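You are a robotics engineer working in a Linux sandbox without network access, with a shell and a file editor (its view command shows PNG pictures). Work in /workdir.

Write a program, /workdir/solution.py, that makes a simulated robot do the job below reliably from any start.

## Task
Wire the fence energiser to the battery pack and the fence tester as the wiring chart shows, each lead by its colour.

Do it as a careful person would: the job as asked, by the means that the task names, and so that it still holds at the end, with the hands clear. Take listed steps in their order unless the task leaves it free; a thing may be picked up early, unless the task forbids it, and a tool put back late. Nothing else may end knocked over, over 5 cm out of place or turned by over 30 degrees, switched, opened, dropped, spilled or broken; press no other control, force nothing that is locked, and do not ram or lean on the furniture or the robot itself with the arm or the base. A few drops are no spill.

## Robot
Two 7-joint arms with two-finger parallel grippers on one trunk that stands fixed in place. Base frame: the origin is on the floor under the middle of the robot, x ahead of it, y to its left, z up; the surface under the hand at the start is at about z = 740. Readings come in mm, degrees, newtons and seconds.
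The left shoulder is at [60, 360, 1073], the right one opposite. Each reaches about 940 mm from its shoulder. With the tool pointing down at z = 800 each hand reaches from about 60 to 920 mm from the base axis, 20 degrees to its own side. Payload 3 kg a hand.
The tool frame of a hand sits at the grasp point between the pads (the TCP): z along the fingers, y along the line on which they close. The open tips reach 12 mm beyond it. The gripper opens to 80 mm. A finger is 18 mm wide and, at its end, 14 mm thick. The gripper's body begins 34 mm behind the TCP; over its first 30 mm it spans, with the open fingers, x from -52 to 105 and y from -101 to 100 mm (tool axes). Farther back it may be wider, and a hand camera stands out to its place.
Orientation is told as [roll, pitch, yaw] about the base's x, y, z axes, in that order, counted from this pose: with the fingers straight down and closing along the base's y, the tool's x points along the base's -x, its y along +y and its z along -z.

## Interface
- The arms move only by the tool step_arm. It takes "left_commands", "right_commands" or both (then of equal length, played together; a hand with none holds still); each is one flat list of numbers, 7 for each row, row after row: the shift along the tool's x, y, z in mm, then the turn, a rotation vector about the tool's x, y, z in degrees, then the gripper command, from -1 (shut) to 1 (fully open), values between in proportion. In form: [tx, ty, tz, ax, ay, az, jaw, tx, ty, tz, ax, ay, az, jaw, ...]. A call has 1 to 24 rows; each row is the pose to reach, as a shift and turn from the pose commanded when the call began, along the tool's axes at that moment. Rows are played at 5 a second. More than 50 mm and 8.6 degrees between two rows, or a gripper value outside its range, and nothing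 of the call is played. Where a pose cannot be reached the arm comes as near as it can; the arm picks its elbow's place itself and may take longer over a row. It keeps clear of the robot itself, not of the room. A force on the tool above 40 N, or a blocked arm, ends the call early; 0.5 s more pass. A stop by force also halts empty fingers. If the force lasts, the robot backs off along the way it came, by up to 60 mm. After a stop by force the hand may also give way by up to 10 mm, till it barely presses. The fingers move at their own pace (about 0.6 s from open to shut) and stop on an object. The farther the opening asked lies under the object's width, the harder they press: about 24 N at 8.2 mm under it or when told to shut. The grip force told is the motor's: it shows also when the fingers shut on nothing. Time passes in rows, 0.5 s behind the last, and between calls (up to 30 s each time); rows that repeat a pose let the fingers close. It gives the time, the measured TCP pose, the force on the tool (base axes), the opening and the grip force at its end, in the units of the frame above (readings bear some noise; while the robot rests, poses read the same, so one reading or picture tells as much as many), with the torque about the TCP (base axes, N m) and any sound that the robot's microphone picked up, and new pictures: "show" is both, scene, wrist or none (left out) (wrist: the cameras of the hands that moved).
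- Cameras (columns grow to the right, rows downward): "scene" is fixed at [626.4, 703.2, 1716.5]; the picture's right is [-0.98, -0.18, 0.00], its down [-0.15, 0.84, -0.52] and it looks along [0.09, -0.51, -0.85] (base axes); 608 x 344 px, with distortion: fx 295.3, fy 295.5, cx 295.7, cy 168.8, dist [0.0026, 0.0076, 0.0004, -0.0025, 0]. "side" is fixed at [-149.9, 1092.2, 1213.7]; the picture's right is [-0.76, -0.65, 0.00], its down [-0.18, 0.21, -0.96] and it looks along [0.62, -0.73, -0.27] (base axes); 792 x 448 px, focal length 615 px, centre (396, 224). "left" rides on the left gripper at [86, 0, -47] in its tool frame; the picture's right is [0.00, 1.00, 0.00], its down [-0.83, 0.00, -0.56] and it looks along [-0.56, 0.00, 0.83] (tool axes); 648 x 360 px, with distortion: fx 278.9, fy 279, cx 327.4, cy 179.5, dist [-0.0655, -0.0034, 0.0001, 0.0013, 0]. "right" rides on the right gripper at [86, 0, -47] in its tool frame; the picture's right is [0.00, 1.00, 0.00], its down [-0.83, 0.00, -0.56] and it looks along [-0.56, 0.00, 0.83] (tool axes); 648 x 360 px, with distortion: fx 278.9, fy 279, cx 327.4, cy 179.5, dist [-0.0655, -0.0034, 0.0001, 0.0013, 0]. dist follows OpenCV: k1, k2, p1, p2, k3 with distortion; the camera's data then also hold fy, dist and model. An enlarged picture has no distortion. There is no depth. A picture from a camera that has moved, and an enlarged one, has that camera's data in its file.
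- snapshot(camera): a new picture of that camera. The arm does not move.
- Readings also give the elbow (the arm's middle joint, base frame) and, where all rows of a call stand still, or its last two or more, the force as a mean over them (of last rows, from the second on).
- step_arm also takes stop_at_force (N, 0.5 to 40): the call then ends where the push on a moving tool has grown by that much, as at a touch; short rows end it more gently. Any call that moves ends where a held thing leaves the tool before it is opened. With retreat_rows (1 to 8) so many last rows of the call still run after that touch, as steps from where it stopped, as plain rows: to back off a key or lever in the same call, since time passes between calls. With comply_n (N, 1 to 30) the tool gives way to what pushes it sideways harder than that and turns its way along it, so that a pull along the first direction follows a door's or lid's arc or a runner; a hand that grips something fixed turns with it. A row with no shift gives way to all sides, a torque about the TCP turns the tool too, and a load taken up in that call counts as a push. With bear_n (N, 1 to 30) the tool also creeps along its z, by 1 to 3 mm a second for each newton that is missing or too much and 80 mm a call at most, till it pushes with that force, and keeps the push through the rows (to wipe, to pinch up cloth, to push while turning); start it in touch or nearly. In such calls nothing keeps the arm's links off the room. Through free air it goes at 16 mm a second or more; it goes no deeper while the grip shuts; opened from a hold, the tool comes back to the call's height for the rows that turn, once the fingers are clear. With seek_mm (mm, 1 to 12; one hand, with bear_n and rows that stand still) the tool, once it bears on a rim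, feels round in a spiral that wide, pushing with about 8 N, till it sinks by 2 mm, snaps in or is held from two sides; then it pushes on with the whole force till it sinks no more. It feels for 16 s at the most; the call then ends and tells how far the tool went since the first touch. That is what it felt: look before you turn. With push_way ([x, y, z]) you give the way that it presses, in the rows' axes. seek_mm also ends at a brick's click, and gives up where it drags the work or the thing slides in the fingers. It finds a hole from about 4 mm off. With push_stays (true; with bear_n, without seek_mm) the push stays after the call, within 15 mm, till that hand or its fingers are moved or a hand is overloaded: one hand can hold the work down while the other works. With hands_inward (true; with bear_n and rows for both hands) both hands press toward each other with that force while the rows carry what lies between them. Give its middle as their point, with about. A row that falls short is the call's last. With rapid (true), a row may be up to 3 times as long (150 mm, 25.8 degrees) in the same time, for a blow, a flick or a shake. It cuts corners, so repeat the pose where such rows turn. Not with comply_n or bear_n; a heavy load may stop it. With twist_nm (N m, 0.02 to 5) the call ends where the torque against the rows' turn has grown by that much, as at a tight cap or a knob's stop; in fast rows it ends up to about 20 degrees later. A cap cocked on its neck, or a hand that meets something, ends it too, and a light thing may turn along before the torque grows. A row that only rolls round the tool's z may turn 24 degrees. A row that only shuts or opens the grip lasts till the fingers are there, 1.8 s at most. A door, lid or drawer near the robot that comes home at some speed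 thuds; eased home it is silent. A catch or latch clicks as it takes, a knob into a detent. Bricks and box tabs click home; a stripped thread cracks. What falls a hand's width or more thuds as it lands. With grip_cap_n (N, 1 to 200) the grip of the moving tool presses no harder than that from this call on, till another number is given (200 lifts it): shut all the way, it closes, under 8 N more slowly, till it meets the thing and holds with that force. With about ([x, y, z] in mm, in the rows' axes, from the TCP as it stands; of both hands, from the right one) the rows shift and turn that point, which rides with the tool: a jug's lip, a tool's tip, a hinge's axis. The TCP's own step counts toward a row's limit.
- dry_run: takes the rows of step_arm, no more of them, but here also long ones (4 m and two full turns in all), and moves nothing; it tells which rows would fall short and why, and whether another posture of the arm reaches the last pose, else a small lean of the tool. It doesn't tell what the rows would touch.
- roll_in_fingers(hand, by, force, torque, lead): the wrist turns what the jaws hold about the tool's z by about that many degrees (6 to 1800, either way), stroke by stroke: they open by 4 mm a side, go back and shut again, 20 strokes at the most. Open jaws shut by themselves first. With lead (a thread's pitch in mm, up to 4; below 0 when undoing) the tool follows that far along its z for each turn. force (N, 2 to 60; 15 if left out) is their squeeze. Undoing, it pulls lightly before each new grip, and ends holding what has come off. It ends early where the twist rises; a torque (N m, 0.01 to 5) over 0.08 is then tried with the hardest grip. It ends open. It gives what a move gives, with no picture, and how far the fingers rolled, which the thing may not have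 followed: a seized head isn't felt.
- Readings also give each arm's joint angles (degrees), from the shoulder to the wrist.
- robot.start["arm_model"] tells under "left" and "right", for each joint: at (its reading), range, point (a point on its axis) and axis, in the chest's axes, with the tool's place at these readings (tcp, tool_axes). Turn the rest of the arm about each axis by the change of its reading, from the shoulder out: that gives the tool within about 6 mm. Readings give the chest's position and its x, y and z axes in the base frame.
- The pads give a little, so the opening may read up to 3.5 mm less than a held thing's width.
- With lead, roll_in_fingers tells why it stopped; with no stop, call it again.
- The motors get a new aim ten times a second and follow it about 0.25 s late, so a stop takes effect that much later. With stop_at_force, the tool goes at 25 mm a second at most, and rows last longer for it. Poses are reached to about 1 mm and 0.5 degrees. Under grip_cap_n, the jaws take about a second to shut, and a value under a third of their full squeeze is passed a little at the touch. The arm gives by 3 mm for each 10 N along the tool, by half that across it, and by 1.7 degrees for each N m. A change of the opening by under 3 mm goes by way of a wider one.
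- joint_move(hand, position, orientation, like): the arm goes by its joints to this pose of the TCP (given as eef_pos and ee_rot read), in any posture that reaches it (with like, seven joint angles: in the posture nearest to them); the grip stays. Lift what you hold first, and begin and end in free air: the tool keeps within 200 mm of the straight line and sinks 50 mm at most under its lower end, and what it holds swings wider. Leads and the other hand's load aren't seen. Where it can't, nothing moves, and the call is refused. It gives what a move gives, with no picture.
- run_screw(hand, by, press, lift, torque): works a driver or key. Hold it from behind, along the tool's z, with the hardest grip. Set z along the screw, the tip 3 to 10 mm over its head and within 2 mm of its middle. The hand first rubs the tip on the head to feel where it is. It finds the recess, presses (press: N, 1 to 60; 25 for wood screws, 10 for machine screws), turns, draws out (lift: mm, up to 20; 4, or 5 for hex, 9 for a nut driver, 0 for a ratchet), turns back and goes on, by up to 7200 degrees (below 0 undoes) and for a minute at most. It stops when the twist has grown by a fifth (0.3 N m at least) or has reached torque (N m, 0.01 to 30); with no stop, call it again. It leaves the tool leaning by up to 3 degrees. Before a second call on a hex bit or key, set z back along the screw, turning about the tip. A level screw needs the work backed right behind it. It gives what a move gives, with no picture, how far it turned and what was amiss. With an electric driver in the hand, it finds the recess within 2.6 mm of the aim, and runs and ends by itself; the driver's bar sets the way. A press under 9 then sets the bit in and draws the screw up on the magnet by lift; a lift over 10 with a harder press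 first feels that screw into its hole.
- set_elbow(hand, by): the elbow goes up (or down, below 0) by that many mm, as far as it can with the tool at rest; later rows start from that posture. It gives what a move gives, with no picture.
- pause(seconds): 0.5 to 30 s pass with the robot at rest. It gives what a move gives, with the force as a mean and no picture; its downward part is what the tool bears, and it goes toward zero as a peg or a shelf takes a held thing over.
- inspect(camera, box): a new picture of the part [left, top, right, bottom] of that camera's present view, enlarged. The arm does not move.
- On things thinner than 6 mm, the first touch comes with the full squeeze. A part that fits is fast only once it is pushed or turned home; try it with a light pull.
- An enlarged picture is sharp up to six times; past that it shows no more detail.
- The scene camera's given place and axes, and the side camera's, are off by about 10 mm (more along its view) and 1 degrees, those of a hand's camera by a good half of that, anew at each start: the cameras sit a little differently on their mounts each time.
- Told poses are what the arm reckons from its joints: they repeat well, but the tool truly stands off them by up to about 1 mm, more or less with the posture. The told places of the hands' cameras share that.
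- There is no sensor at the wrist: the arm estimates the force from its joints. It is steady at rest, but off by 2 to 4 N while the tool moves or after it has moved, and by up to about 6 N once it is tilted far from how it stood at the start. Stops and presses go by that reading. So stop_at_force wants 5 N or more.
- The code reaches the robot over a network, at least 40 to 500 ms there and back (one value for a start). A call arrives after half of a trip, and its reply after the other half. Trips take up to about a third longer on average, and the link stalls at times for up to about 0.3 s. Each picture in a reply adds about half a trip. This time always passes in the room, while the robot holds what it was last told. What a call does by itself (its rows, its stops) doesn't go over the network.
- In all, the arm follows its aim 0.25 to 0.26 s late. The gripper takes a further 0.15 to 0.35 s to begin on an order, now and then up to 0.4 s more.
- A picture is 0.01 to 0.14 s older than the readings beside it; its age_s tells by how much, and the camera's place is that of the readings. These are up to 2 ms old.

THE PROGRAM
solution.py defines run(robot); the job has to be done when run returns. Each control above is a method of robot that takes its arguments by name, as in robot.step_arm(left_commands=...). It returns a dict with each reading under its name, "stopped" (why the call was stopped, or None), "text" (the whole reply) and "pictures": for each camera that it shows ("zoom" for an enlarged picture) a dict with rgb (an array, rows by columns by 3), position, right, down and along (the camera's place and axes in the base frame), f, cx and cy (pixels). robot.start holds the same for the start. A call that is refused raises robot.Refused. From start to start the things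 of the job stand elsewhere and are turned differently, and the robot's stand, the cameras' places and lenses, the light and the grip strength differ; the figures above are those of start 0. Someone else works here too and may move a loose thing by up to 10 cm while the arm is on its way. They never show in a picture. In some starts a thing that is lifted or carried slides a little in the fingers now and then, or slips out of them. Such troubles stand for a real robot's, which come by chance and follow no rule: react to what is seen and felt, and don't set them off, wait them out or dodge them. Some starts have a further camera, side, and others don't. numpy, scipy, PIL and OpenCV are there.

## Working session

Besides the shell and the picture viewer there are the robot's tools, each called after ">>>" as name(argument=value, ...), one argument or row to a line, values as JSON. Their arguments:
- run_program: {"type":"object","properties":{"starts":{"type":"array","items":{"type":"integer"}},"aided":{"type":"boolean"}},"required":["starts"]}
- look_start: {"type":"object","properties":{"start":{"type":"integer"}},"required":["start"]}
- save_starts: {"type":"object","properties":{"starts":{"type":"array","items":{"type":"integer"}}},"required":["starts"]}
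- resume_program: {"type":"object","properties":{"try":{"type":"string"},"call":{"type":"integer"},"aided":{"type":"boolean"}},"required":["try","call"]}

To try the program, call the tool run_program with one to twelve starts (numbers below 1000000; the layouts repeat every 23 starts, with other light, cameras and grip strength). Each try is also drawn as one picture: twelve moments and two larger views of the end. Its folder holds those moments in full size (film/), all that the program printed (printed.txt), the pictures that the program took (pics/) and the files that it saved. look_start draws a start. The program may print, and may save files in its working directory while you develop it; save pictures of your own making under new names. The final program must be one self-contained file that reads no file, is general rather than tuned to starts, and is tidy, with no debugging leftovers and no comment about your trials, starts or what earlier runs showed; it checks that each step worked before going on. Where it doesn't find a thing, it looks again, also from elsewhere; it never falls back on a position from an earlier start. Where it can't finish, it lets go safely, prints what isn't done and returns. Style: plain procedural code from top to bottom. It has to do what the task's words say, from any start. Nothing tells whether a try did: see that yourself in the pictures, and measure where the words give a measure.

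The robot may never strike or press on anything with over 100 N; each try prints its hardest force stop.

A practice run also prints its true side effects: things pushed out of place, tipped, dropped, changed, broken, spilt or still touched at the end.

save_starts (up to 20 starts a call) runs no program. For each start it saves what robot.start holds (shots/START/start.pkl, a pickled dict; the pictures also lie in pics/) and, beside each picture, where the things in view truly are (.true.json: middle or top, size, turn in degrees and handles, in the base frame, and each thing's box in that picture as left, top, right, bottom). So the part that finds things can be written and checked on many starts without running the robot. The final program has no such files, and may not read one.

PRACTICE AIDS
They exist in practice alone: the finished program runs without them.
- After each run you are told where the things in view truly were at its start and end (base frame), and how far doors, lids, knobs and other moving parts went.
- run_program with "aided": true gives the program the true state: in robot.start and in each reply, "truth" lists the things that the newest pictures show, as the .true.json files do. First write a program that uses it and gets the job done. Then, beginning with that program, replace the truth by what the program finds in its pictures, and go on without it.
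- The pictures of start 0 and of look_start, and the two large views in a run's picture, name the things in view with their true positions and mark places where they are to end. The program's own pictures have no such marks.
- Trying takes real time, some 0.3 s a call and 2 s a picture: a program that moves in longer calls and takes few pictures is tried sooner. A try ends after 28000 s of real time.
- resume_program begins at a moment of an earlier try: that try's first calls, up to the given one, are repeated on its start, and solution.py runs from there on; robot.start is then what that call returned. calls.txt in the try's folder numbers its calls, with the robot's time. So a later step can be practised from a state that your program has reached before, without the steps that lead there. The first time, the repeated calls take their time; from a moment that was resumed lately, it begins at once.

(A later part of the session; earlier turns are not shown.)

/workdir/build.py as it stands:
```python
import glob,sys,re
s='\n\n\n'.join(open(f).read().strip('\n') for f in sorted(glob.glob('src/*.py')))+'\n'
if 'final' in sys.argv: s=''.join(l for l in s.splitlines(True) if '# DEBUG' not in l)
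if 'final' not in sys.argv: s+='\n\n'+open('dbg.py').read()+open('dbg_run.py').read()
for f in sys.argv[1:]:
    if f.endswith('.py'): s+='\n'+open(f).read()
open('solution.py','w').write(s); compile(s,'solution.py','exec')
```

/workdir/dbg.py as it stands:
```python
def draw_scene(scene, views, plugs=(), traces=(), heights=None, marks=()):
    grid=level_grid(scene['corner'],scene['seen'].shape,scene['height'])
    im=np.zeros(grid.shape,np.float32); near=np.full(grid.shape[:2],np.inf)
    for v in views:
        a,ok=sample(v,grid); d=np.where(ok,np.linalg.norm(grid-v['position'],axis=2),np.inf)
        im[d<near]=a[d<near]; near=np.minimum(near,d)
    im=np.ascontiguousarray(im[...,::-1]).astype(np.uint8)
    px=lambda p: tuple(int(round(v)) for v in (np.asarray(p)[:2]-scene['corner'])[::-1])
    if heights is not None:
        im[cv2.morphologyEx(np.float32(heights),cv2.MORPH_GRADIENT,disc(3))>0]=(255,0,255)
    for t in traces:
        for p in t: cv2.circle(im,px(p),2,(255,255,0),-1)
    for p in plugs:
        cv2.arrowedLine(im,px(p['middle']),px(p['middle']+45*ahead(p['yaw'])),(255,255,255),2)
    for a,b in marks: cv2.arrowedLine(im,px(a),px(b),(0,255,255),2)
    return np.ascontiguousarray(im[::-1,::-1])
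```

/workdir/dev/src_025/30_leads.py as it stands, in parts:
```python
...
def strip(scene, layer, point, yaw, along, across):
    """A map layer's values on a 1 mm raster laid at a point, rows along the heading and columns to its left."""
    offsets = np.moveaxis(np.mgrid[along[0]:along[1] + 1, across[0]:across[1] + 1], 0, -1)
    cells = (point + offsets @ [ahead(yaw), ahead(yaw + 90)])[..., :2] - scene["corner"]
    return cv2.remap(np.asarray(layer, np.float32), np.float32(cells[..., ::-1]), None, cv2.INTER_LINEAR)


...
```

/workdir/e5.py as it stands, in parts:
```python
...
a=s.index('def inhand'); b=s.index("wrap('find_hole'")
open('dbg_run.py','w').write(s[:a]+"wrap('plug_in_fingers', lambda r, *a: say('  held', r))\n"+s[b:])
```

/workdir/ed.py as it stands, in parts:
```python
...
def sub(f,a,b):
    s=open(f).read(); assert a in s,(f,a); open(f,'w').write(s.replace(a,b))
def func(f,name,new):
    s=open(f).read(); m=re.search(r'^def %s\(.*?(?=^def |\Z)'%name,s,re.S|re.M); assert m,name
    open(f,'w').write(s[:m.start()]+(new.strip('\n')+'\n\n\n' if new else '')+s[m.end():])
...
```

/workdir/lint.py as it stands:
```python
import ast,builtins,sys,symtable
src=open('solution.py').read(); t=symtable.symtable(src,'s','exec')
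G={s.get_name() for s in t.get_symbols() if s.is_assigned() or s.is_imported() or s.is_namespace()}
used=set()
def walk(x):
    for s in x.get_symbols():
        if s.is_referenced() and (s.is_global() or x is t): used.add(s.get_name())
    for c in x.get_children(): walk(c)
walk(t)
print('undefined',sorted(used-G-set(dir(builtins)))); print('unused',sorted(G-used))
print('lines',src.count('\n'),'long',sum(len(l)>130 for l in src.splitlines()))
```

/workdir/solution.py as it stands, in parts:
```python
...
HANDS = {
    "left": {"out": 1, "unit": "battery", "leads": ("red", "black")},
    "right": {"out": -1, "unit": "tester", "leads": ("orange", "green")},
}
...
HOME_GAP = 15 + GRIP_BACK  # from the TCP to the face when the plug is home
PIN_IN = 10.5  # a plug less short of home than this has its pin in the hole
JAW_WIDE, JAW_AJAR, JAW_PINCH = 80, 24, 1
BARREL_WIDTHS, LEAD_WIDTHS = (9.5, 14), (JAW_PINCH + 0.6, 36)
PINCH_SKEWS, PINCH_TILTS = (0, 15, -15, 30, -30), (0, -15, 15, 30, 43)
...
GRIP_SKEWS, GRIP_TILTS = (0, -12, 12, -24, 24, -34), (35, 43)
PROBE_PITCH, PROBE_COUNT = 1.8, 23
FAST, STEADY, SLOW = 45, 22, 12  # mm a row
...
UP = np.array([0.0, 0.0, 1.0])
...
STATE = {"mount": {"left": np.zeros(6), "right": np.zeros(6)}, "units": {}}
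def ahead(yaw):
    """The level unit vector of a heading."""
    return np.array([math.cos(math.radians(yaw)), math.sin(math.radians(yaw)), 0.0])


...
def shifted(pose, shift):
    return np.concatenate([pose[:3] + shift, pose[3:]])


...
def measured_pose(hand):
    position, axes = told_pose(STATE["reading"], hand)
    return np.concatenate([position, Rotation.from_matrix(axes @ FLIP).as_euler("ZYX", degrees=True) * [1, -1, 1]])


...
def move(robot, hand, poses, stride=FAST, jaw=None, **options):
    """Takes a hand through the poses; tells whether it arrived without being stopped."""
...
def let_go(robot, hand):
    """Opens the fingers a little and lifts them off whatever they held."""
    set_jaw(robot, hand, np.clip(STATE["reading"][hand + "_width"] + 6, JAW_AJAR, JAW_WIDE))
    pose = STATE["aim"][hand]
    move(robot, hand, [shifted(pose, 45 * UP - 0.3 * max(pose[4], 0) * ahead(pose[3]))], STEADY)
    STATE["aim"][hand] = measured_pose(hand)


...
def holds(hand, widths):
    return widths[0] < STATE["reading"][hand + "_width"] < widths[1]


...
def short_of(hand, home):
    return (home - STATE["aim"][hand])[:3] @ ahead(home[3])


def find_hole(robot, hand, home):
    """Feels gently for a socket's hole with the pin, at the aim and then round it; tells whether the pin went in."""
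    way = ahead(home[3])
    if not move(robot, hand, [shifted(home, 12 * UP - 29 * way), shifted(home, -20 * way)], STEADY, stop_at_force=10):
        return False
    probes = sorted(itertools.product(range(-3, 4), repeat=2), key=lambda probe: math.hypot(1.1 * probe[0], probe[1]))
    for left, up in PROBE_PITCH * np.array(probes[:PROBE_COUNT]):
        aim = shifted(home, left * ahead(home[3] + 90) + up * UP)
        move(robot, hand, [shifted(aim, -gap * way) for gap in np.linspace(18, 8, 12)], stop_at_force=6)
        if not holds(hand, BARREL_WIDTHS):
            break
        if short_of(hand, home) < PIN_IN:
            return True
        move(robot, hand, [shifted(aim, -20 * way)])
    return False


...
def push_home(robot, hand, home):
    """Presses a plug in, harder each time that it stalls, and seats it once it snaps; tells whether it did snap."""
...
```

```bash
cd /workdir && cat > probes.py <<'E'
import glob,re,sys,numpy as np
H=[];M=[]
for f in sorted(sum([glob.glob(f'runs/{a}_start*/log.txt') for a in sys.argv[1:]],[])):
    L=open(f).readlines()
    for i,l in enumerate(L):
        if '  held [' not in l: continue
        rows=[]
        for x in L[i+1:]:
            m=re.search(r'#\d+ \w (\[.*?\]) (\[.*?\]) F (\[.*?\]) w',x)
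            if m: rows.append((eval(m[1]),eval(m[3]),'STOP' in x,eval(m[2])[1]))
            e=re.search(r'(hole|HOLEFAIL) (-?[\d.]+)',x)
            if e or 'PLUGFAIL' in x: break
        if not e or len(rows)<2: continue
        end=float(e[2])+rows[-1][0][0]
        s=[round(end-r[0][0],1) for r in rows[1::2]]
        p=next((re.search(r'(press|SNAPFAIL) (-?[\d.]+)',x) for x in L[i+1:i+80] if re.search(r' (press|SNAPFAIL) ',x)),None)
        if e[1]=='hole':
            H.append((s[-1],rows[-1][2],float(p[2]))); M+=[(v,float(p[2])) for v in s[:-1]]
        if len(s)>1: print(f[5:-8],l.split('held')[1].strip(),'tilt',round(rows[0][3]),e[1],s,'press',p and p[2])
H=np.array(H);print(len(H),'stopped',H[:,1].sum(),np.histogram(H[:,0],np.arange(7,11.1,.5))); print('press',np.percentile(H[:,2],[0,5,50,95,100]))
E
python probes.py 024 025 026 027 028 029 030 041 049
```

```text
024_start512 [23.  0.] tilt 35 hole [11.4, 8.0] press -0.3
024_start513 [26.  0.] tilt 35 hole [9.9, 8.0] press -1.8
024_start520 [23.  0.] tilt 43 HOLEFAIL [13.5, 13.5, 13.6, 13.5, 13.5, 13.5, 13.5, 13.6, 13.7, 13.6, 13.4, 13.4, 13.7, 13.5, 13.7, 13.6, 13.6, 13.3, 13.4, 13.6, 13.8, 13.2, 13.4] press None
024_start529 [24. -1.] tilt 35 hole [10.0, 8.0] press -1.3
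024_start543 [24.   0.5] tilt 35 hole [10.7, 13.0, 8.8] press -1.0
030_start635 [24.5 -0.5] tilt 35 hole [11.9, 8.0] press -0.8
030_start650 [23.  0.] tilt 43 hole [11.6, 8.0] press -0.6
030_start650 [22.  -0.5] tilt 35 hole [11.9, 11.0, 12.0, 11.9, 11.7, 11.7, 12.0, 8.0] press -0.1
030_start681 [23.5 -1. ] tilt 35 hole [10.1, 8.0] press -1.2
041_start737 [23.   1.5] tilt 35 hole [13.6, 9.8] press -1.1
049_start46009 [24.  0.] tilt 43 hole [11.2, 8.6] press -0.6
049_start46009 [22.5  0. ] tilt 35 hole [12.9, 9.5] press -0.2
136 stopped 13.0 (array([  0,   0, 123,   4,   4,   2,   3,   0]), array([ 7. ,  7.5,  8. ,  8.5,  9. ,  9.5, 10. , 10.5, 11. ]))
press [-22.7    -7.225  -1.6    -0.275   0.4  ]
```

```bash
cd /workdir && python build.py final && cat >> solution.py <<'E'


def run(robot):
    hand="left"
    STATE.update(reading=robot.start, jaw={h: 0 for h in HANDS})
    STATE.update(aim={h: measured_pose(h) for h in HANDS})
    p=STATE["aim"][hand]; way=ahead(p[3]); home=shifted(p,20*way); print(np.round(home,1))
    probes = sorted(itertools.product(range(-3, 4), repeat=2), key=lambda probe: math.hypot(1.1 * probe[0], probe[1]))
    for left, up in PROBE_PITCH * np.array(probes[:PROBE_COUNT]):
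        aim = shifted(home, left * ahead(home[3] + 90) + up * UP)
        move(robot, hand, [shifted(aim, -gap * way) for gap in np.linspace(18, 8, 12)], stop_at_force=6)
        r=STATE["reading"]; print(round(left,1),round(up,1),'short',round(short_of(hand,home),1),'F',r[hand+"_contact_force"],r[hand+"_eef_pos"],r.get('heard') or '')
        move(robot, hand, [shifted(aim, -20 * way)])
E
```

```text
(no output)
```

>>> resume_program(
  try="046_start46009",
  call=76,
)

```text
start 46009: the program ran to its end; ended at 274 s after 46 calls; force stops 0; side effects: fe red lead a is still touched; picture: runs/050_start46009/film.png
truly, at the start (base frame, mm): red lead middle [636.0, 401.0, 744.0]; red plug middle [750.0, 448.0, 747.0], turned -81.0 degrees; red plug middle [757.0, 381.0, 746.0], turned -84.0 degrees; black lead middle [745.0, 451.0, 743.0]; black plug middle [856.0, 504.0, 746.0], turned -80.0 degrees; black plug middle [868.0, 437.0, 746.0], turned -81.0 degrees; green lead middle [784.0, -224.0, 743.0]; green plug middle [892.0, -163.0, 746.0], turned -76.0 degrees; green plug middle [908.0, -228.0, 746.0], turned -76.0 degrees; orange lead middle [715.0, -387.0, 743.0]; orange plug middle [791.0, -290.0, 746.0], turned -54.0 degrees; orange plug middle [831.0, -345.0, 746.0], turned -54.0 degrees; fence tester middle [795.0, -80.0, 795.0], turned -90.0 degrees; battery pack middle [795.0, 280.0, 811.0], turned -90.0 degrees; fence energiser middle [795.0, 100.0, 800.0], turned -90.0 degrees
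truly, at the end (base frame, mm): red lead middle [609.0, 234.0, 758.0]; red plug middle [713.0, 302.0, 783.0], turned -90.0 degrees; red plug middle [733.0, 175.0, 780.0], turned -90.0 degrees; black lead middle [745.0, 450.0, 743.0]; black plug middle [856.0, 504.0, 746.0], turned -80.0 degrees; black plug middle [867.0, 437.0, 746.0], turned -81.0 degrees; green lead middle [784.0, -224.0, 743.0]; green plug middle [892.0, -163.0, 746.0], turned -76.0 degrees; green plug middle [908.0, -228.0, 746.0], turned -76.0 degrees; orange lead middle [715.0, -387.0, 743.0]; orange plug middle [791.0, -290.0, 746.0], turned -54.0 degrees; orange plug middle [831.0, -345.0, 746.0], turned -54.0 degrees; battery pack middle [795.0, 280.0, 811.0], turned -90.0 degrees; fence energiser middle [795.0, 100.0, 800.0], turned -90.0 degrees; fence tester middle [795.0, -80.0, 795.0], turned -90.0 degrees; wiring chart middle [1039.0, 165.0, 873.0], turned -74.0 degrees
[7.250e+02 3.058e+02 7.894e+02 0.000e+00 4.300e+01 2.000e-01]
0.0 0.0 short 11.6 F [-2.4, 0.7, -2.3] [713.4, 306.2, 788.5] 
0.0 -1.8 short 11.9 F [-2.3, 2.1, -0.6] [713.1, 306.2, 788.4] 
0.0 1.8 short 15.0 F [-1.1, 0.6, -0.7] [710.0, 304.9, 791.4] 
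-1.8 0.0 short 14.4 F [-0.9, 2.6, -2.1] [710.6, 305.2, 788.7] 
1.8 0.0 short 13.3 F [-1.3, -1.3, -1.9] [711.7, 306.3, 788.6] 
-1.8 -1.8 short 14.0 F [-3.4, 1.3, -0.4] [711.0, 305.4, 788.3] 
-1.8 1.8 short 15.0 F [-2.2, 1.6, -0.8] [710.0, 302.9, 790.9] 
1.8 -1.8 short 13.7 F [-2.1, 1.1, -0.9] [711.3, 306.9, 788.1] 
1.8 1.8 short 15.1 F [-3.1, 0.6, -1.5] [709.9, 308.5, 791.0] 
0.0 -3.6 short 14.9 F [-3.2, 2.3, -1.2] [710.1, 305.7, 785.7] 
0.0 3.6 short 15.2 F [-2.1, 1.6, -1.9] [709.8, 305.9, 793.7] 
-3.6 0.0 short 15.0 F [-3.6, 1.3, -1.7] [710.0, 301.6, 789.6] 
3.6 0.0 short 15.1 F [-4.0, 0.4, -0.7] [709.9, 309.7, 788.6] 
-1.8 -3.6 short 15.1 F [-1.8, 0.7, -1.7] [709.9, 303.8, 786.3] 
-1.8 3.6 short 15.2 F [-2.3, -0.1, -2.4] [709.8, 304.1, 793.5] 
1.8 -3.6 short 15.1 F [-3.3, 2.0, -0.5] [709.9, 307.5, 784.9] 
1.8 3.6 short 15.1 F [-0.8, 0.8, -0.2] [709.9, 308.0, 793.4] 
-3.6 -1.8 short 15.1 F [-1.8, 1.5, -0.6] [709.9, 301.9, 787.5] 
-3.6 1.8 short 15.0 F [-1.7, 1.6, -0.5] [710.0, 302.0, 791.3] 
3.6 -1.8 short 15.1 F [-3.5, -0.1, -1.1] [709.9, 310.2, 787.3] 
3.6 1.8 short 15.0 F [-2.9, 1.3, -0.2] [710.0, 308.8, 791.1] 
-3.6 -3.6 short 15.1 F [-1.0, 2.4, -1.8] [709.9, 302.2, 786.1] 
-3.6 3.6 short 15.3 F [-3.3, 1.6, -1.9] [709.7, 302.4, 793.1]
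```

>>> resume_program(
  try="039_start1045",
  call=154,
)

```text
start 1045: the program ran to its end; ended at 468 s after 46 calls; force stops 0; side effects: fe black lead b is still touched; picture: runs/051_start1045/film.png
truly, at the start (base frame, mm): red lead middle [756.0, 447.0, 746.0]; red plug middle [885.0, 458.0, 746.0], turned -116.0 degrees; red plug middle [855.0, 397.0, 746.0], turned -116.0 degrees; black lead middle [586.0, 420.0, 742.0]; black plug middle [694.0, 481.0, 746.0], turned -77.0 degrees; black plug middle [710.0, 415.0, 746.0], turned -77.0 degrees; green lead middle [632.0, -215.0, 743.0]; green plug middle [748.0, -171.0, 746.0], turned -85.0 degrees; green plug middle [754.0, -238.0, 746.0], turned -85.0 degrees; orange lead middle [772.0, -356.0, 743.0]; orange plug middle [846.0, -257.0, 746.0], turned -53.0 degrees; orange plug middle [887.0, -311.0, 746.0], turned -53.0 degrees; fence tester middle [795.0, -80.0, 795.0], turned -90.0 degrees; battery pack middle [791.0, 281.0, 811.0], turned -89.0 degrees; fence energiser middle [795.0, 100.0, 800.0], turned -90.0 degrees
truly, at the end (base frame, mm): red lead middle [623.0, 210.0, 761.0]; red plug middle [727.0, 305.0, 780.0], turned -88.0 degrees; red plug middle [733.0, 175.0, 780.0], turned -90.0 degrees; black lead middle [626.0, 178.0, 767.0]; black plug middle [733.0, 126.0, 780.0], turned -91.0 degrees; black plug middle [709.0, 249.0, 787.0], turned -64.0 degrees; green lead middle [632.0, -215.0, 743.0]; green plug middle [748.0, -171.0, 746.0], turned -85.0 degrees; green plug middle [754.0, -238.0, 746.0], turned -85.0 degrees; orange lead middle [772.0, -356.0, 743.0]; orange plug middle [846.0, -257.0, 746.0], turned -53.0 degrees; orange plug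 middle [887.0, -311.0, 746.0], turned -53.0 degrees; battery pack middle [791.0, 281.0, 811.0], turned -88.0 degrees; fence energiser middle [795.0, 100.0, 800.0], turned -90.0 degrees; fence tester middle [795.0, -80.0, 795.0], turned -90.0 degrees; wiring chart middle [1063.0, 45.0, 873.0], turned -101.0 degrees
[ 7.190e+02  2.533e+02  7.889e+02  1.300e+00  3.520e+01 -2.000e-01]
0.0 0.0 short 12.2 F [-0.2, -1.1, -0.4] [706.8, 253.3, 789.7] 
0.0 -1.8 short 11.9 F [-0.8, -0.6, 0.3] [707.1, 253.4, 787.0] 
0.0 1.8 short 12.0 F [1.3, -1.0, 1.4] [707.0, 252.7, 790.8] 
-1.8 0.0 short 11.8 F [0.6, -0.4, 1.4] [707.2, 250.9, 789.1] 
1.8 0.0 short 12.2 F [0.0, 0.2, 1.0] [706.7, 255.1, 788.7] 
-1.8 -1.8 short 11.9 F [0.2, -0.6, 0.7] [707.1, 251.6, 786.9] 
-1.8 1.8 short 12.0 F [0.1, -0.8, 1.5] [707.0, 251.2, 790.6] 
1.8 -1.8 short 11.9 F [0.5, -1.5, 1.2] [707.1, 254.3, 787.2] 
1.8 1.8 short 12.0 F [1.2, 0.0, 0.7] [706.9, 255.3, 790.5] 
0.0 -3.6 short 12.1 F [0.1, -1.2, 0.3] [706.9, 252.7, 785.2] 
0.0 3.6 short 11.5 F [0.3, -1.1, 1.7] [707.5, 253.3, 792.3] 
-3.6 0.0 short 12.1 F [0.0, -0.3, 1.0] [707.0, 249.1, 789.2] 
3.6 0.0 short 11.9 F [1.2, -0.6, 0.7] [707.0, 256.6, 788.4] 
-1.8 -3.6 short 12.1 F [0.2, -0.4, 0.4] [706.9, 251.3, 785.5] 
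-1.8 3.6 short 11.6 F [1.0, -0.6, 1.1] [707.4, 250.9, 792.2] 
1.8 -3.6 short 12.1 F [0.7, -0.2, 0.8] [706.9, 254.8, 785.8] 
1.8 3.6 short 11.6 F [0.0, -0.1, 0.7] [707.4, 254.1, 792.3] 
-3.6 -1.8 short 12.1 F [-0.5, -0.5, 0.5] [707.0, 250.3, 787.2] 
-3.6 1.8 short 11.9 F [-0.7, -1.0, 0.3] [707.2, 249.2, 790.5] 
3.6 -1.8 short 11.9 F [0.6, -1.2, 1.2] [707.0, 256.9, 787.4] 
3.6 1.8 short 11.8 F [0.3, 0.3, 0.5] [707.1, 256.8, 791.0] 
-3.6 -3.6 short 11.8 F [0.2, -1.3, 2.4] [707.3, 248.6, 784.9] 
-3.6 3.6 short 11.8 F [1.5, -1.7, 0.6] [707.3, 249.5, 792.8]
```

```bash
cd /workdir && cat ed.py && cat > e20.py <<'E'
from ed import *
sub(H,'PIN_IN = 10.5  # a plug less short of home than this has its pin in the hole\n',
 'PIN_IN = 10.5  # a plug less short of home than this has its pin in the hole\nPIN_DIP = 2.5  # so has one that got this much deeper than the face was felt to be\n')
func(A,'find_hole','''def probe(robot, hand, aim, limit):
    """Brings the pin gently up to an aim and gives how far short of home it stops; draws back unless under the limit."""
    way = ahead(aim[3])
    move(robot, hand, [shifted(aim, -gap * way) for gap in np.linspace(18, 8, 12)], stop_at_force=6)
    short = short_of(hand, aim)
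    if short >= limit:
        move(robot, hand, [shifted(aim, -20 * way)])
    return short


def find_hole(robot, hand, home):
    """Feels for a socket's hole with the pin, at the aim and then round it; tells whether the pin went in."""
    way, side = ahead(home[3]), ahead(home[3] + 90)
    if not move(robot, hand, [shifted(home, 12 * UP - 29 * way), shifted(home, -20 * way)], STEADY, stop_at_force=10):
        return False
    places = sorted(itertools.product(range(-3, 4), repeat=2), key=lambda place: math.hypot(1.1 * place[0], place[1]))
    aims = [shifted(home, PROBE_PITCH * (left * side + up * UP)) for left, up in places[:PROBE_COUNT]]
    stops, limit = [], PIN_IN
    for aim in aims:
        stops.append(probe(robot, hand, aim, limit))
        if not holds(hand, BARREL_WIDTHS):
            break
        if stops[-1] < limit:
            return True
        if len(stops) == FACE_PROBES:
            limit = max(limit, np.percentile(stops, 75) - PIN_DIP)
            if min(stops) < limit and probe(robot, hand, aims[np.argmin(stops)], limit) < limit:
                return True
    return False
''')
sub(H,'PROBE_PITCH, PROBE_COUNT = 1.8, 23','PROBE_PITCH, PROBE_COUNT, FACE_PROBES = 1.8, 23, 9')
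E
python e20.py && python build.py final && python lint.py && cat >> solution.py <<'E'


def run(robot):
    hand="left"
    STATE.update(reading=robot.start, jaw={h: 0 for h in HANDS})
    STATE.update(aim={h: measured_pose(h) for h in HANDS})
    p=STATE["aim"][hand]; way=ahead(p[3]); home=shifted(p,20*way); print(np.round(home,1))
    global probe
    real=probe
    def probe(*a):
        s=real(*a); print(round(s,1),round(a[3],1),end=' | '); return s
    ok=find_hole(robot,hand,home); print(ok)
    if ok: print(push_home(robot,hand,home), short_of(hand,home)); let_go(robot,hand)
E
```

```text
import re
def sub(f,a,b):
    s=open(f).read(); assert a in s,(f,a); open(f,'w').write(s.replace(a,b))
def func(f,name,new):
    s=open(f).read(); m=re.search(r'^def %s\(.*?(?=^def |\Z)'%name,s,re.S|re.M); assert m,name
    open(f,'w').write(s[:m.start()]+(new.strip('\n')+'\n\n\n' if new else '')+s[m.end():])
H,C,U,L,M,K,P,A=['src/'+n+'.py' for n in '00_head 10_camera 20_units 30_leads 40_motion 50_look 60_plan 70_act'.split()]
undefined []
unused ['run']
lines 1235 long 0
```

>>> resume_program(
  try="046_start46009",
  call=76,
)

```text
start 46009: the program ran to its end; ended at 224 s after 15 calls; force stops 0; side effects: none; picture: runs/052_start46009/film.png
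truly, at the start (base frame, mm): red lead middle [636.0, 401.0, 744.0]; red plug middle [750.0, 448.0, 747.0], turned -81.0 degrees; red plug middle [757.0, 381.0, 746.0], turned -84.0 degrees; black lead middle [745.0, 451.0, 743.0]; black plug middle [856.0, 504.0, 746.0], turned -80.0 degrees; black plug middle [868.0, 437.0, 746.0], turned -81.0 degrees; green lead middle [784.0, -224.0, 743.0]; green plug middle [892.0, -163.0, 746.0], turned -76.0 degrees; green plug middle [908.0, -228.0, 746.0], turned -76.0 degrees; orange lead middle [715.0, -387.0, 743.0]; orange plug middle [791.0, -290.0, 746.0], turned -54.0 degrees; orange plug middle [831.0, -345.0, 746.0], turned -54.0 degrees; fence tester middle [795.0, -80.0, 795.0], turned -90.0 degrees; battery pack middle [795.0, 280.0, 811.0], turned -90.0 degrees; fence energiser middle [795.0, 100.0, 800.0], turned -90.0 degrees
truly, at the end (base frame, mm): red lead middle [617.0, 239.0, 758.0]; red plug middle [732.0, 306.0, 780.0], turned -91.0 degrees; red plug middle [733.0, 175.0, 780.0], turned -90.0 degrees; black lead middle [745.0, 450.0, 743.0]; black plug middle [856.0, 504.0, 746.0], turned -80.0 degrees; black plug middle [867.0, 437.0, 746.0], turned -81.0 degrees; green lead middle [784.0, -224.0, 743.0]; green plug middle [892.0, -163.0, 746.0], turned -76.0 degrees; green plug middle [908.0, -228.0, 746.0], turned -76.0 degrees; orange lead middle [715.0, -387.0, 743.0]; orange plug middle [791.0, -290.0, 746.0], turned -54.0 degrees; orange plug middle [831.0, -345.0, 746.0], turned -54.0 degrees; battery pack middle [795.0, 280.0, 811.0], turned -90.0 degrees; fence energiser middle [795.0, 100.0, 800.0], turned -90.0 degrees; fence tester middle [795.0, -80.0, 795.0], turned -90.0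 degrees; wiring chart middle [1039.0, 165.0, 873.0], turned -74.0 degrees
[7.250e+02 3.058e+02 7.894e+02 0.000e+00 4.300e+01 2.000e-01]
10.7 10.5 | 10.9 10.5 | 14.9 10.5 | 14.0 10.5 | 10.3 10.5 | True
True 1.2000000000000455
```

>>> resume_program(
  try="046_start46009",
  call=209,
)

```text
start 46009: the program ran to its end; ended at 507 s after 8 calls; force stops 0; side effects: none; picture: runs/053_start46009/film.png
truly, at the start (base frame, mm): red lead middle [636.0, 401.0, 744.0]; red plug middle [750.0, 448.0, 747.0], turned -81.0 degrees; red plug middle [757.0, 381.0, 746.0], turned -84.0 degrees; black lead middle [745.0, 451.0, 743.0]; black plug middle [856.0, 504.0, 746.0], turned -80.0 degrees; black plug middle [868.0, 437.0, 746.0], turned -81.0 degrees; green lead middle [784.0, -224.0, 743.0]; green plug middle [892.0, -163.0, 746.0], turned -76.0 degrees; green plug middle [908.0, -228.0, 746.0], turned -76.0 degrees; orange lead middle [715.0, -387.0, 743.0]; orange plug middle [791.0, -290.0, 746.0], turned -54.0 degrees; orange plug middle [831.0, -345.0, 746.0], turned -54.0 degrees; fence tester middle [795.0, -80.0, 795.0], turned -90.0 degrees; battery pack middle [795.0, 280.0, 811.0], turned -90.0 degrees; fence energiser middle [795.0, 100.0, 800.0], turned -90.0 degrees
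truly, at the end (base frame, mm): red lead middle [618.0, 239.0, 759.0]; red plug middle [732.0, 305.0, 780.0], turned -90.0 degrees; red plug middle [733.0, 175.0, 780.0], turned -90.0 degrees; black lead middle [617.0, 187.0, 760.0]; black plug middle [733.0, 253.0, 780.0], turned -90.0 degrees; black plug middle [733.0, 126.0, 780.0], turned -90.0 degrees; green lead middle [784.0, -224.0, 743.0]; green plug middle [892.0, -163.0, 746.0], turned -76.0 degrees; green plug middle [908.0, -228.0, 746.0], turned -76.0 degrees; orange lead middle [715.0, -387.0, 743.0]; orange plug middle [791.0, -290.0, 746.0], turned -54.0 degrees; orange plug middle [831.0, -345.0, 746.0], turned -54.0 degrees; battery pack middle [796.0, 280.0, 811.0], turned -90.0 degrees; fence energiser middle [795.0, 100.0, 800.0], turned -90.0 degrees; fence tester middle [795.0, -80.0, 795.0], turned -90.0 degrees; wiring chart middle [1039.0, 165.0, 873.0], turned -74.0 degrees
[ 7.219e+02  2.544e+02  7.890e+02 -1.000e-01  3.530e+01 -2.000e-01]
8.0 10.5 | True
True -2.1017116681495738
```

>>> resume_program(
  try="039_start1045",
  call=154,
)

```text
start 1045: the program ran to its end; ended at 471 s after 47 calls; force stops 0; side effects: fe black lead b is still touched; picture: runs/054_start1045/film.png
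truly, at the start (base frame, mm): red lead middle [756.0, 447.0, 746.0]; red plug middle [885.0, 458.0, 746.0], turned -116.0 degrees; red plug middle [855.0, 397.0, 746.0], turned -116.0 degrees; black lead middle [586.0, 420.0, 742.0]; black plug middle [694.0, 481.0, 746.0], turned -77.0 degrees; black plug middle [710.0, 415.0, 746.0], turned -77.0 degrees; green lead middle [632.0, -215.0, 743.0]; green plug middle [748.0, -171.0, 746.0], turned -85.0 degrees; green plug middle [754.0, -238.0, 746.0], turned -85.0 degrees; orange lead middle [772.0, -356.0, 743.0]; orange plug middle [846.0, -257.0, 746.0], turned -53.0 degrees; orange plug middle [887.0, -311.0, 746.0], turned -53.0 degrees; fence tester middle [795.0, -80.0, 795.0], turned -90.0 degrees; battery pack middle [791.0, 281.0, 811.0], turned -89.0 degrees; fence energiser middle [795.0, 100.0, 800.0], turned -90.0 degrees
truly, at the end (base frame, mm): red lead middle [623.0, 210.0, 761.0]; red plug middle [727.0, 305.0, 780.0], turned -88.0 degrees; red plug middle [733.0, 175.0, 780.0], turned -90.0 degrees; black lead middle [626.0, 178.0, 767.0]; black plug middle [733.0, 126.0, 780.0], turned -91.0 degrees; black plug middle [709.0, 249.0, 787.0], turned -64.0 degrees; green lead middle [632.0, -215.0, 743.0]; green plug middle [748.0, -171.0, 746.0], turned -85.0 degrees; green plug middle [754.0, -238.0, 746.0], turned -85.0 degrees; orange lead middle [772.0, -356.0, 743.0]; orange plug middle [846.0, -257.0, 746.0], turned -53.0 degrees; orange plug middle [887.0, -311.0, 746.0], turned -53.0 degrees; battery pack middle [791.0, 281.0, 811.0], turned -88.0 degrees; fence energiser middle [795.0, 100.0, 800.0], turned -90.0 degrees; fence tester middle [795.0, -80.0, 795.0], turned -90.0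 degrees; wiring chart middle [1063.0, 45.0, 873.0], turned -101.0 degrees
[ 7.190e+02  2.533e+02  7.889e+02  1.300e+00  3.520e+01 -2.000e-01]
11.8 10.5 | 12.0 10.5 | 12.0 10.5 | 11.8 10.5 | 12.1 10.5 | 11.6 10.5 | 11.9 10.5 | 11.8 10.5 | 12.0 10.5 | 12.1 10.5 | 11.7 10.5 | 12.0 10.5 | 12.0 10.5 | 12.0 10.5 | 11.8 10.5 | 12.0 10.5 | 12.1 10.5 | 12.1 10.5 | 11.9 10.5 | 11.9 10.5 | 11.8 10.5 | 12.0 10.5 | 11.9 10.5 | False
```

```bash
cd /workdir && cat > e21.py <<'E'
from ed import *
func(A,'probe','')
func(A,'find_hole','''def find_hole(robot, hand, home):
    """Feels gently for a socket's hole with the pin, at the aim and then round it; tells whether the pin went in."""
    way = ahead(home[3])
    if not move(robot, hand, [shifted(home, 12 * UP - 29 * way), shifted(home, -20 * way)], STEADY, stop_at_force=10):
        return False
    probes = sorted(itertools.product(range(-3, 4), repeat=2), key=lambda probe: math.hypot(1.1 * probe[0], probe[1]))
    stops, limit = [], PIN_IN
    for count in range(PROBE_COUNT):
        if count == FACE_PROBES:  # the face has been felt by now, and the deepest place is judged anew against it
            limit = max(limit, np.percentile(stops, 75) - PIN_DIP)
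            probes.insert(count, probes[np.argmin(stops)])
        left, up = PROBE_PITCH * np.array(probes[count])
        aim = shifted(home, left * ahead(home[3] + 90) + up * UP)
        move(robot, hand, [shifted(aim, -gap * way) for gap in np.linspace(18, 8, 12)], stop_at_force=6)
        stops.append(short_of(hand, home))
        if not holds(hand, BARREL_WIDTHS):
            break
        if stops[-1] < limit:
            return True
        move(robot, hand, [shifted(aim, -20 * way)])
    return False
''')
sub(H,'PROBE_PITCH, PROBE_COUNT, FACE_PROBES = 1.8, 23, 9','PROBE_PITCH, PROBE_COUNT, FACE_PROBES = 1.8, 24, 9')
E
python e21.py && python build.py final && python lint.py && cp solution.py dev/final_055.py && cat >> solution.py <<'E'


def run(robot):
    hand="left"
    STATE.update(reading=robot.start, jaw={h: 0 for h in HANDS})
    STATE.update(aim={h: measured_pose(h) for h in HANDS})
    p=STATE["aim"][hand]; way=ahead(p[3]); home=shifted(p,20*way)
    global short_of, PIN_IN
    PIN_IN=7
    real=short_of
    def short_of(*a):
        s=real(*a); print(round(s,1),end=' | '); return s
    ok=find_hole(robot,hand,home); print(ok)
    if ok: print(push_home(robot,hand,home), short_of(hand,home)); let_go(robot,hand)
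E
```

```text
undefined []
unused ['run']
lines 1227 long 0
```

>>> resume_program(
  try="046_start46009",
  call=76,
)

```text
start 46009: the program ran to its end; ended at 245 s after 26 calls; force stops 0; side effects: none; picture: runs/055_start46009/film.png
truly, at the start (base frame, mm): red lead middle [636.0, 401.0, 744.0]; red plug middle [750.0, 448.0, 747.0], turned -81.0 degrees; red plug middle [757.0, 381.0, 746.0], turned -84.0 degrees; black lead middle [745.0, 451.0, 743.0]; black plug middle [856.0, 504.0, 746.0], turned -80.0 degrees; black plug middle [868.0, 437.0, 746.0], turned -81.0 degrees; green lead middle [784.0, -224.0, 743.0]; green plug middle [892.0, -163.0, 746.0], turned -76.0 degrees; green plug middle [908.0, -228.0, 746.0], turned -76.0 degrees; orange lead middle [715.0, -387.0, 743.0]; orange plug middle [791.0, -290.0, 746.0], turned -54.0 degrees; orange plug middle [831.0, -345.0, 746.0], turned -54.0 degrees; fence tester middle [795.0, -80.0, 795.0], turned -90.0 degrees; battery pack middle [795.0, 280.0, 811.0], turned -90.0 degrees; fence energiser middle [795.0, 100.0, 800.0], turned -90.0 degrees
truly, at the end (base frame, mm): red lead middle [617.0, 239.0, 759.0]; red plug middle [732.0, 306.0, 780.0], turned -90.0 degrees; red plug middle [733.0, 175.0, 780.0], turned -90.0 degrees; black lead middle [745.0, 450.0, 743.0]; black plug middle [856.0, 504.0, 746.0], turned -80.0 degrees; black plug middle [867.0, 437.0, 746.0], turned -81.0 degrees; green lead middle [784.0, -224.0, 743.0]; green plug middle [892.0, -163.0, 746.0], turned -76.0 degrees; green plug middle [908.0, -228.0, 746.0], turned -76.0 degrees; orange lead middle [715.0, -387.0, 743.0]; orange plug middle [791.0, -290.0, 746.0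], turned -54.0 degrees; orange plug middle [831.0, -345.0, 746.0], turned -54.0 degrees; battery pack middle [795.0, 280.0, 811.0], turned -90.0 degrees; fence energiser middle [795.0, 100.0, 800.0], turned -90.0 degrees; fence tester middle [795.0, -80.0, 795.0], turned -90.0 degrees; wiring chart middle [1039.0, 165.0, 873.0], turned -74.0 degrees
10.7 | 10.9 | 14.9 | 13.4 | 10.6 | 13.9 | 15.1 | 14.9 | 15.2 | 10.6 | True
10.6 | 5.2 | 5.2 | 5.1 | 5.1 | 1.1 | True 1.1000000000000227
```

```bash
cd /workdir && python build.py final && python lint.py && cmp solution.py dev/final_055.py && grep -n -i "debug\|open(\|pickle\|truth\|imwrite" solution.py
```

```text
undefined []
unused ['run']
lines 1227 long 0
```

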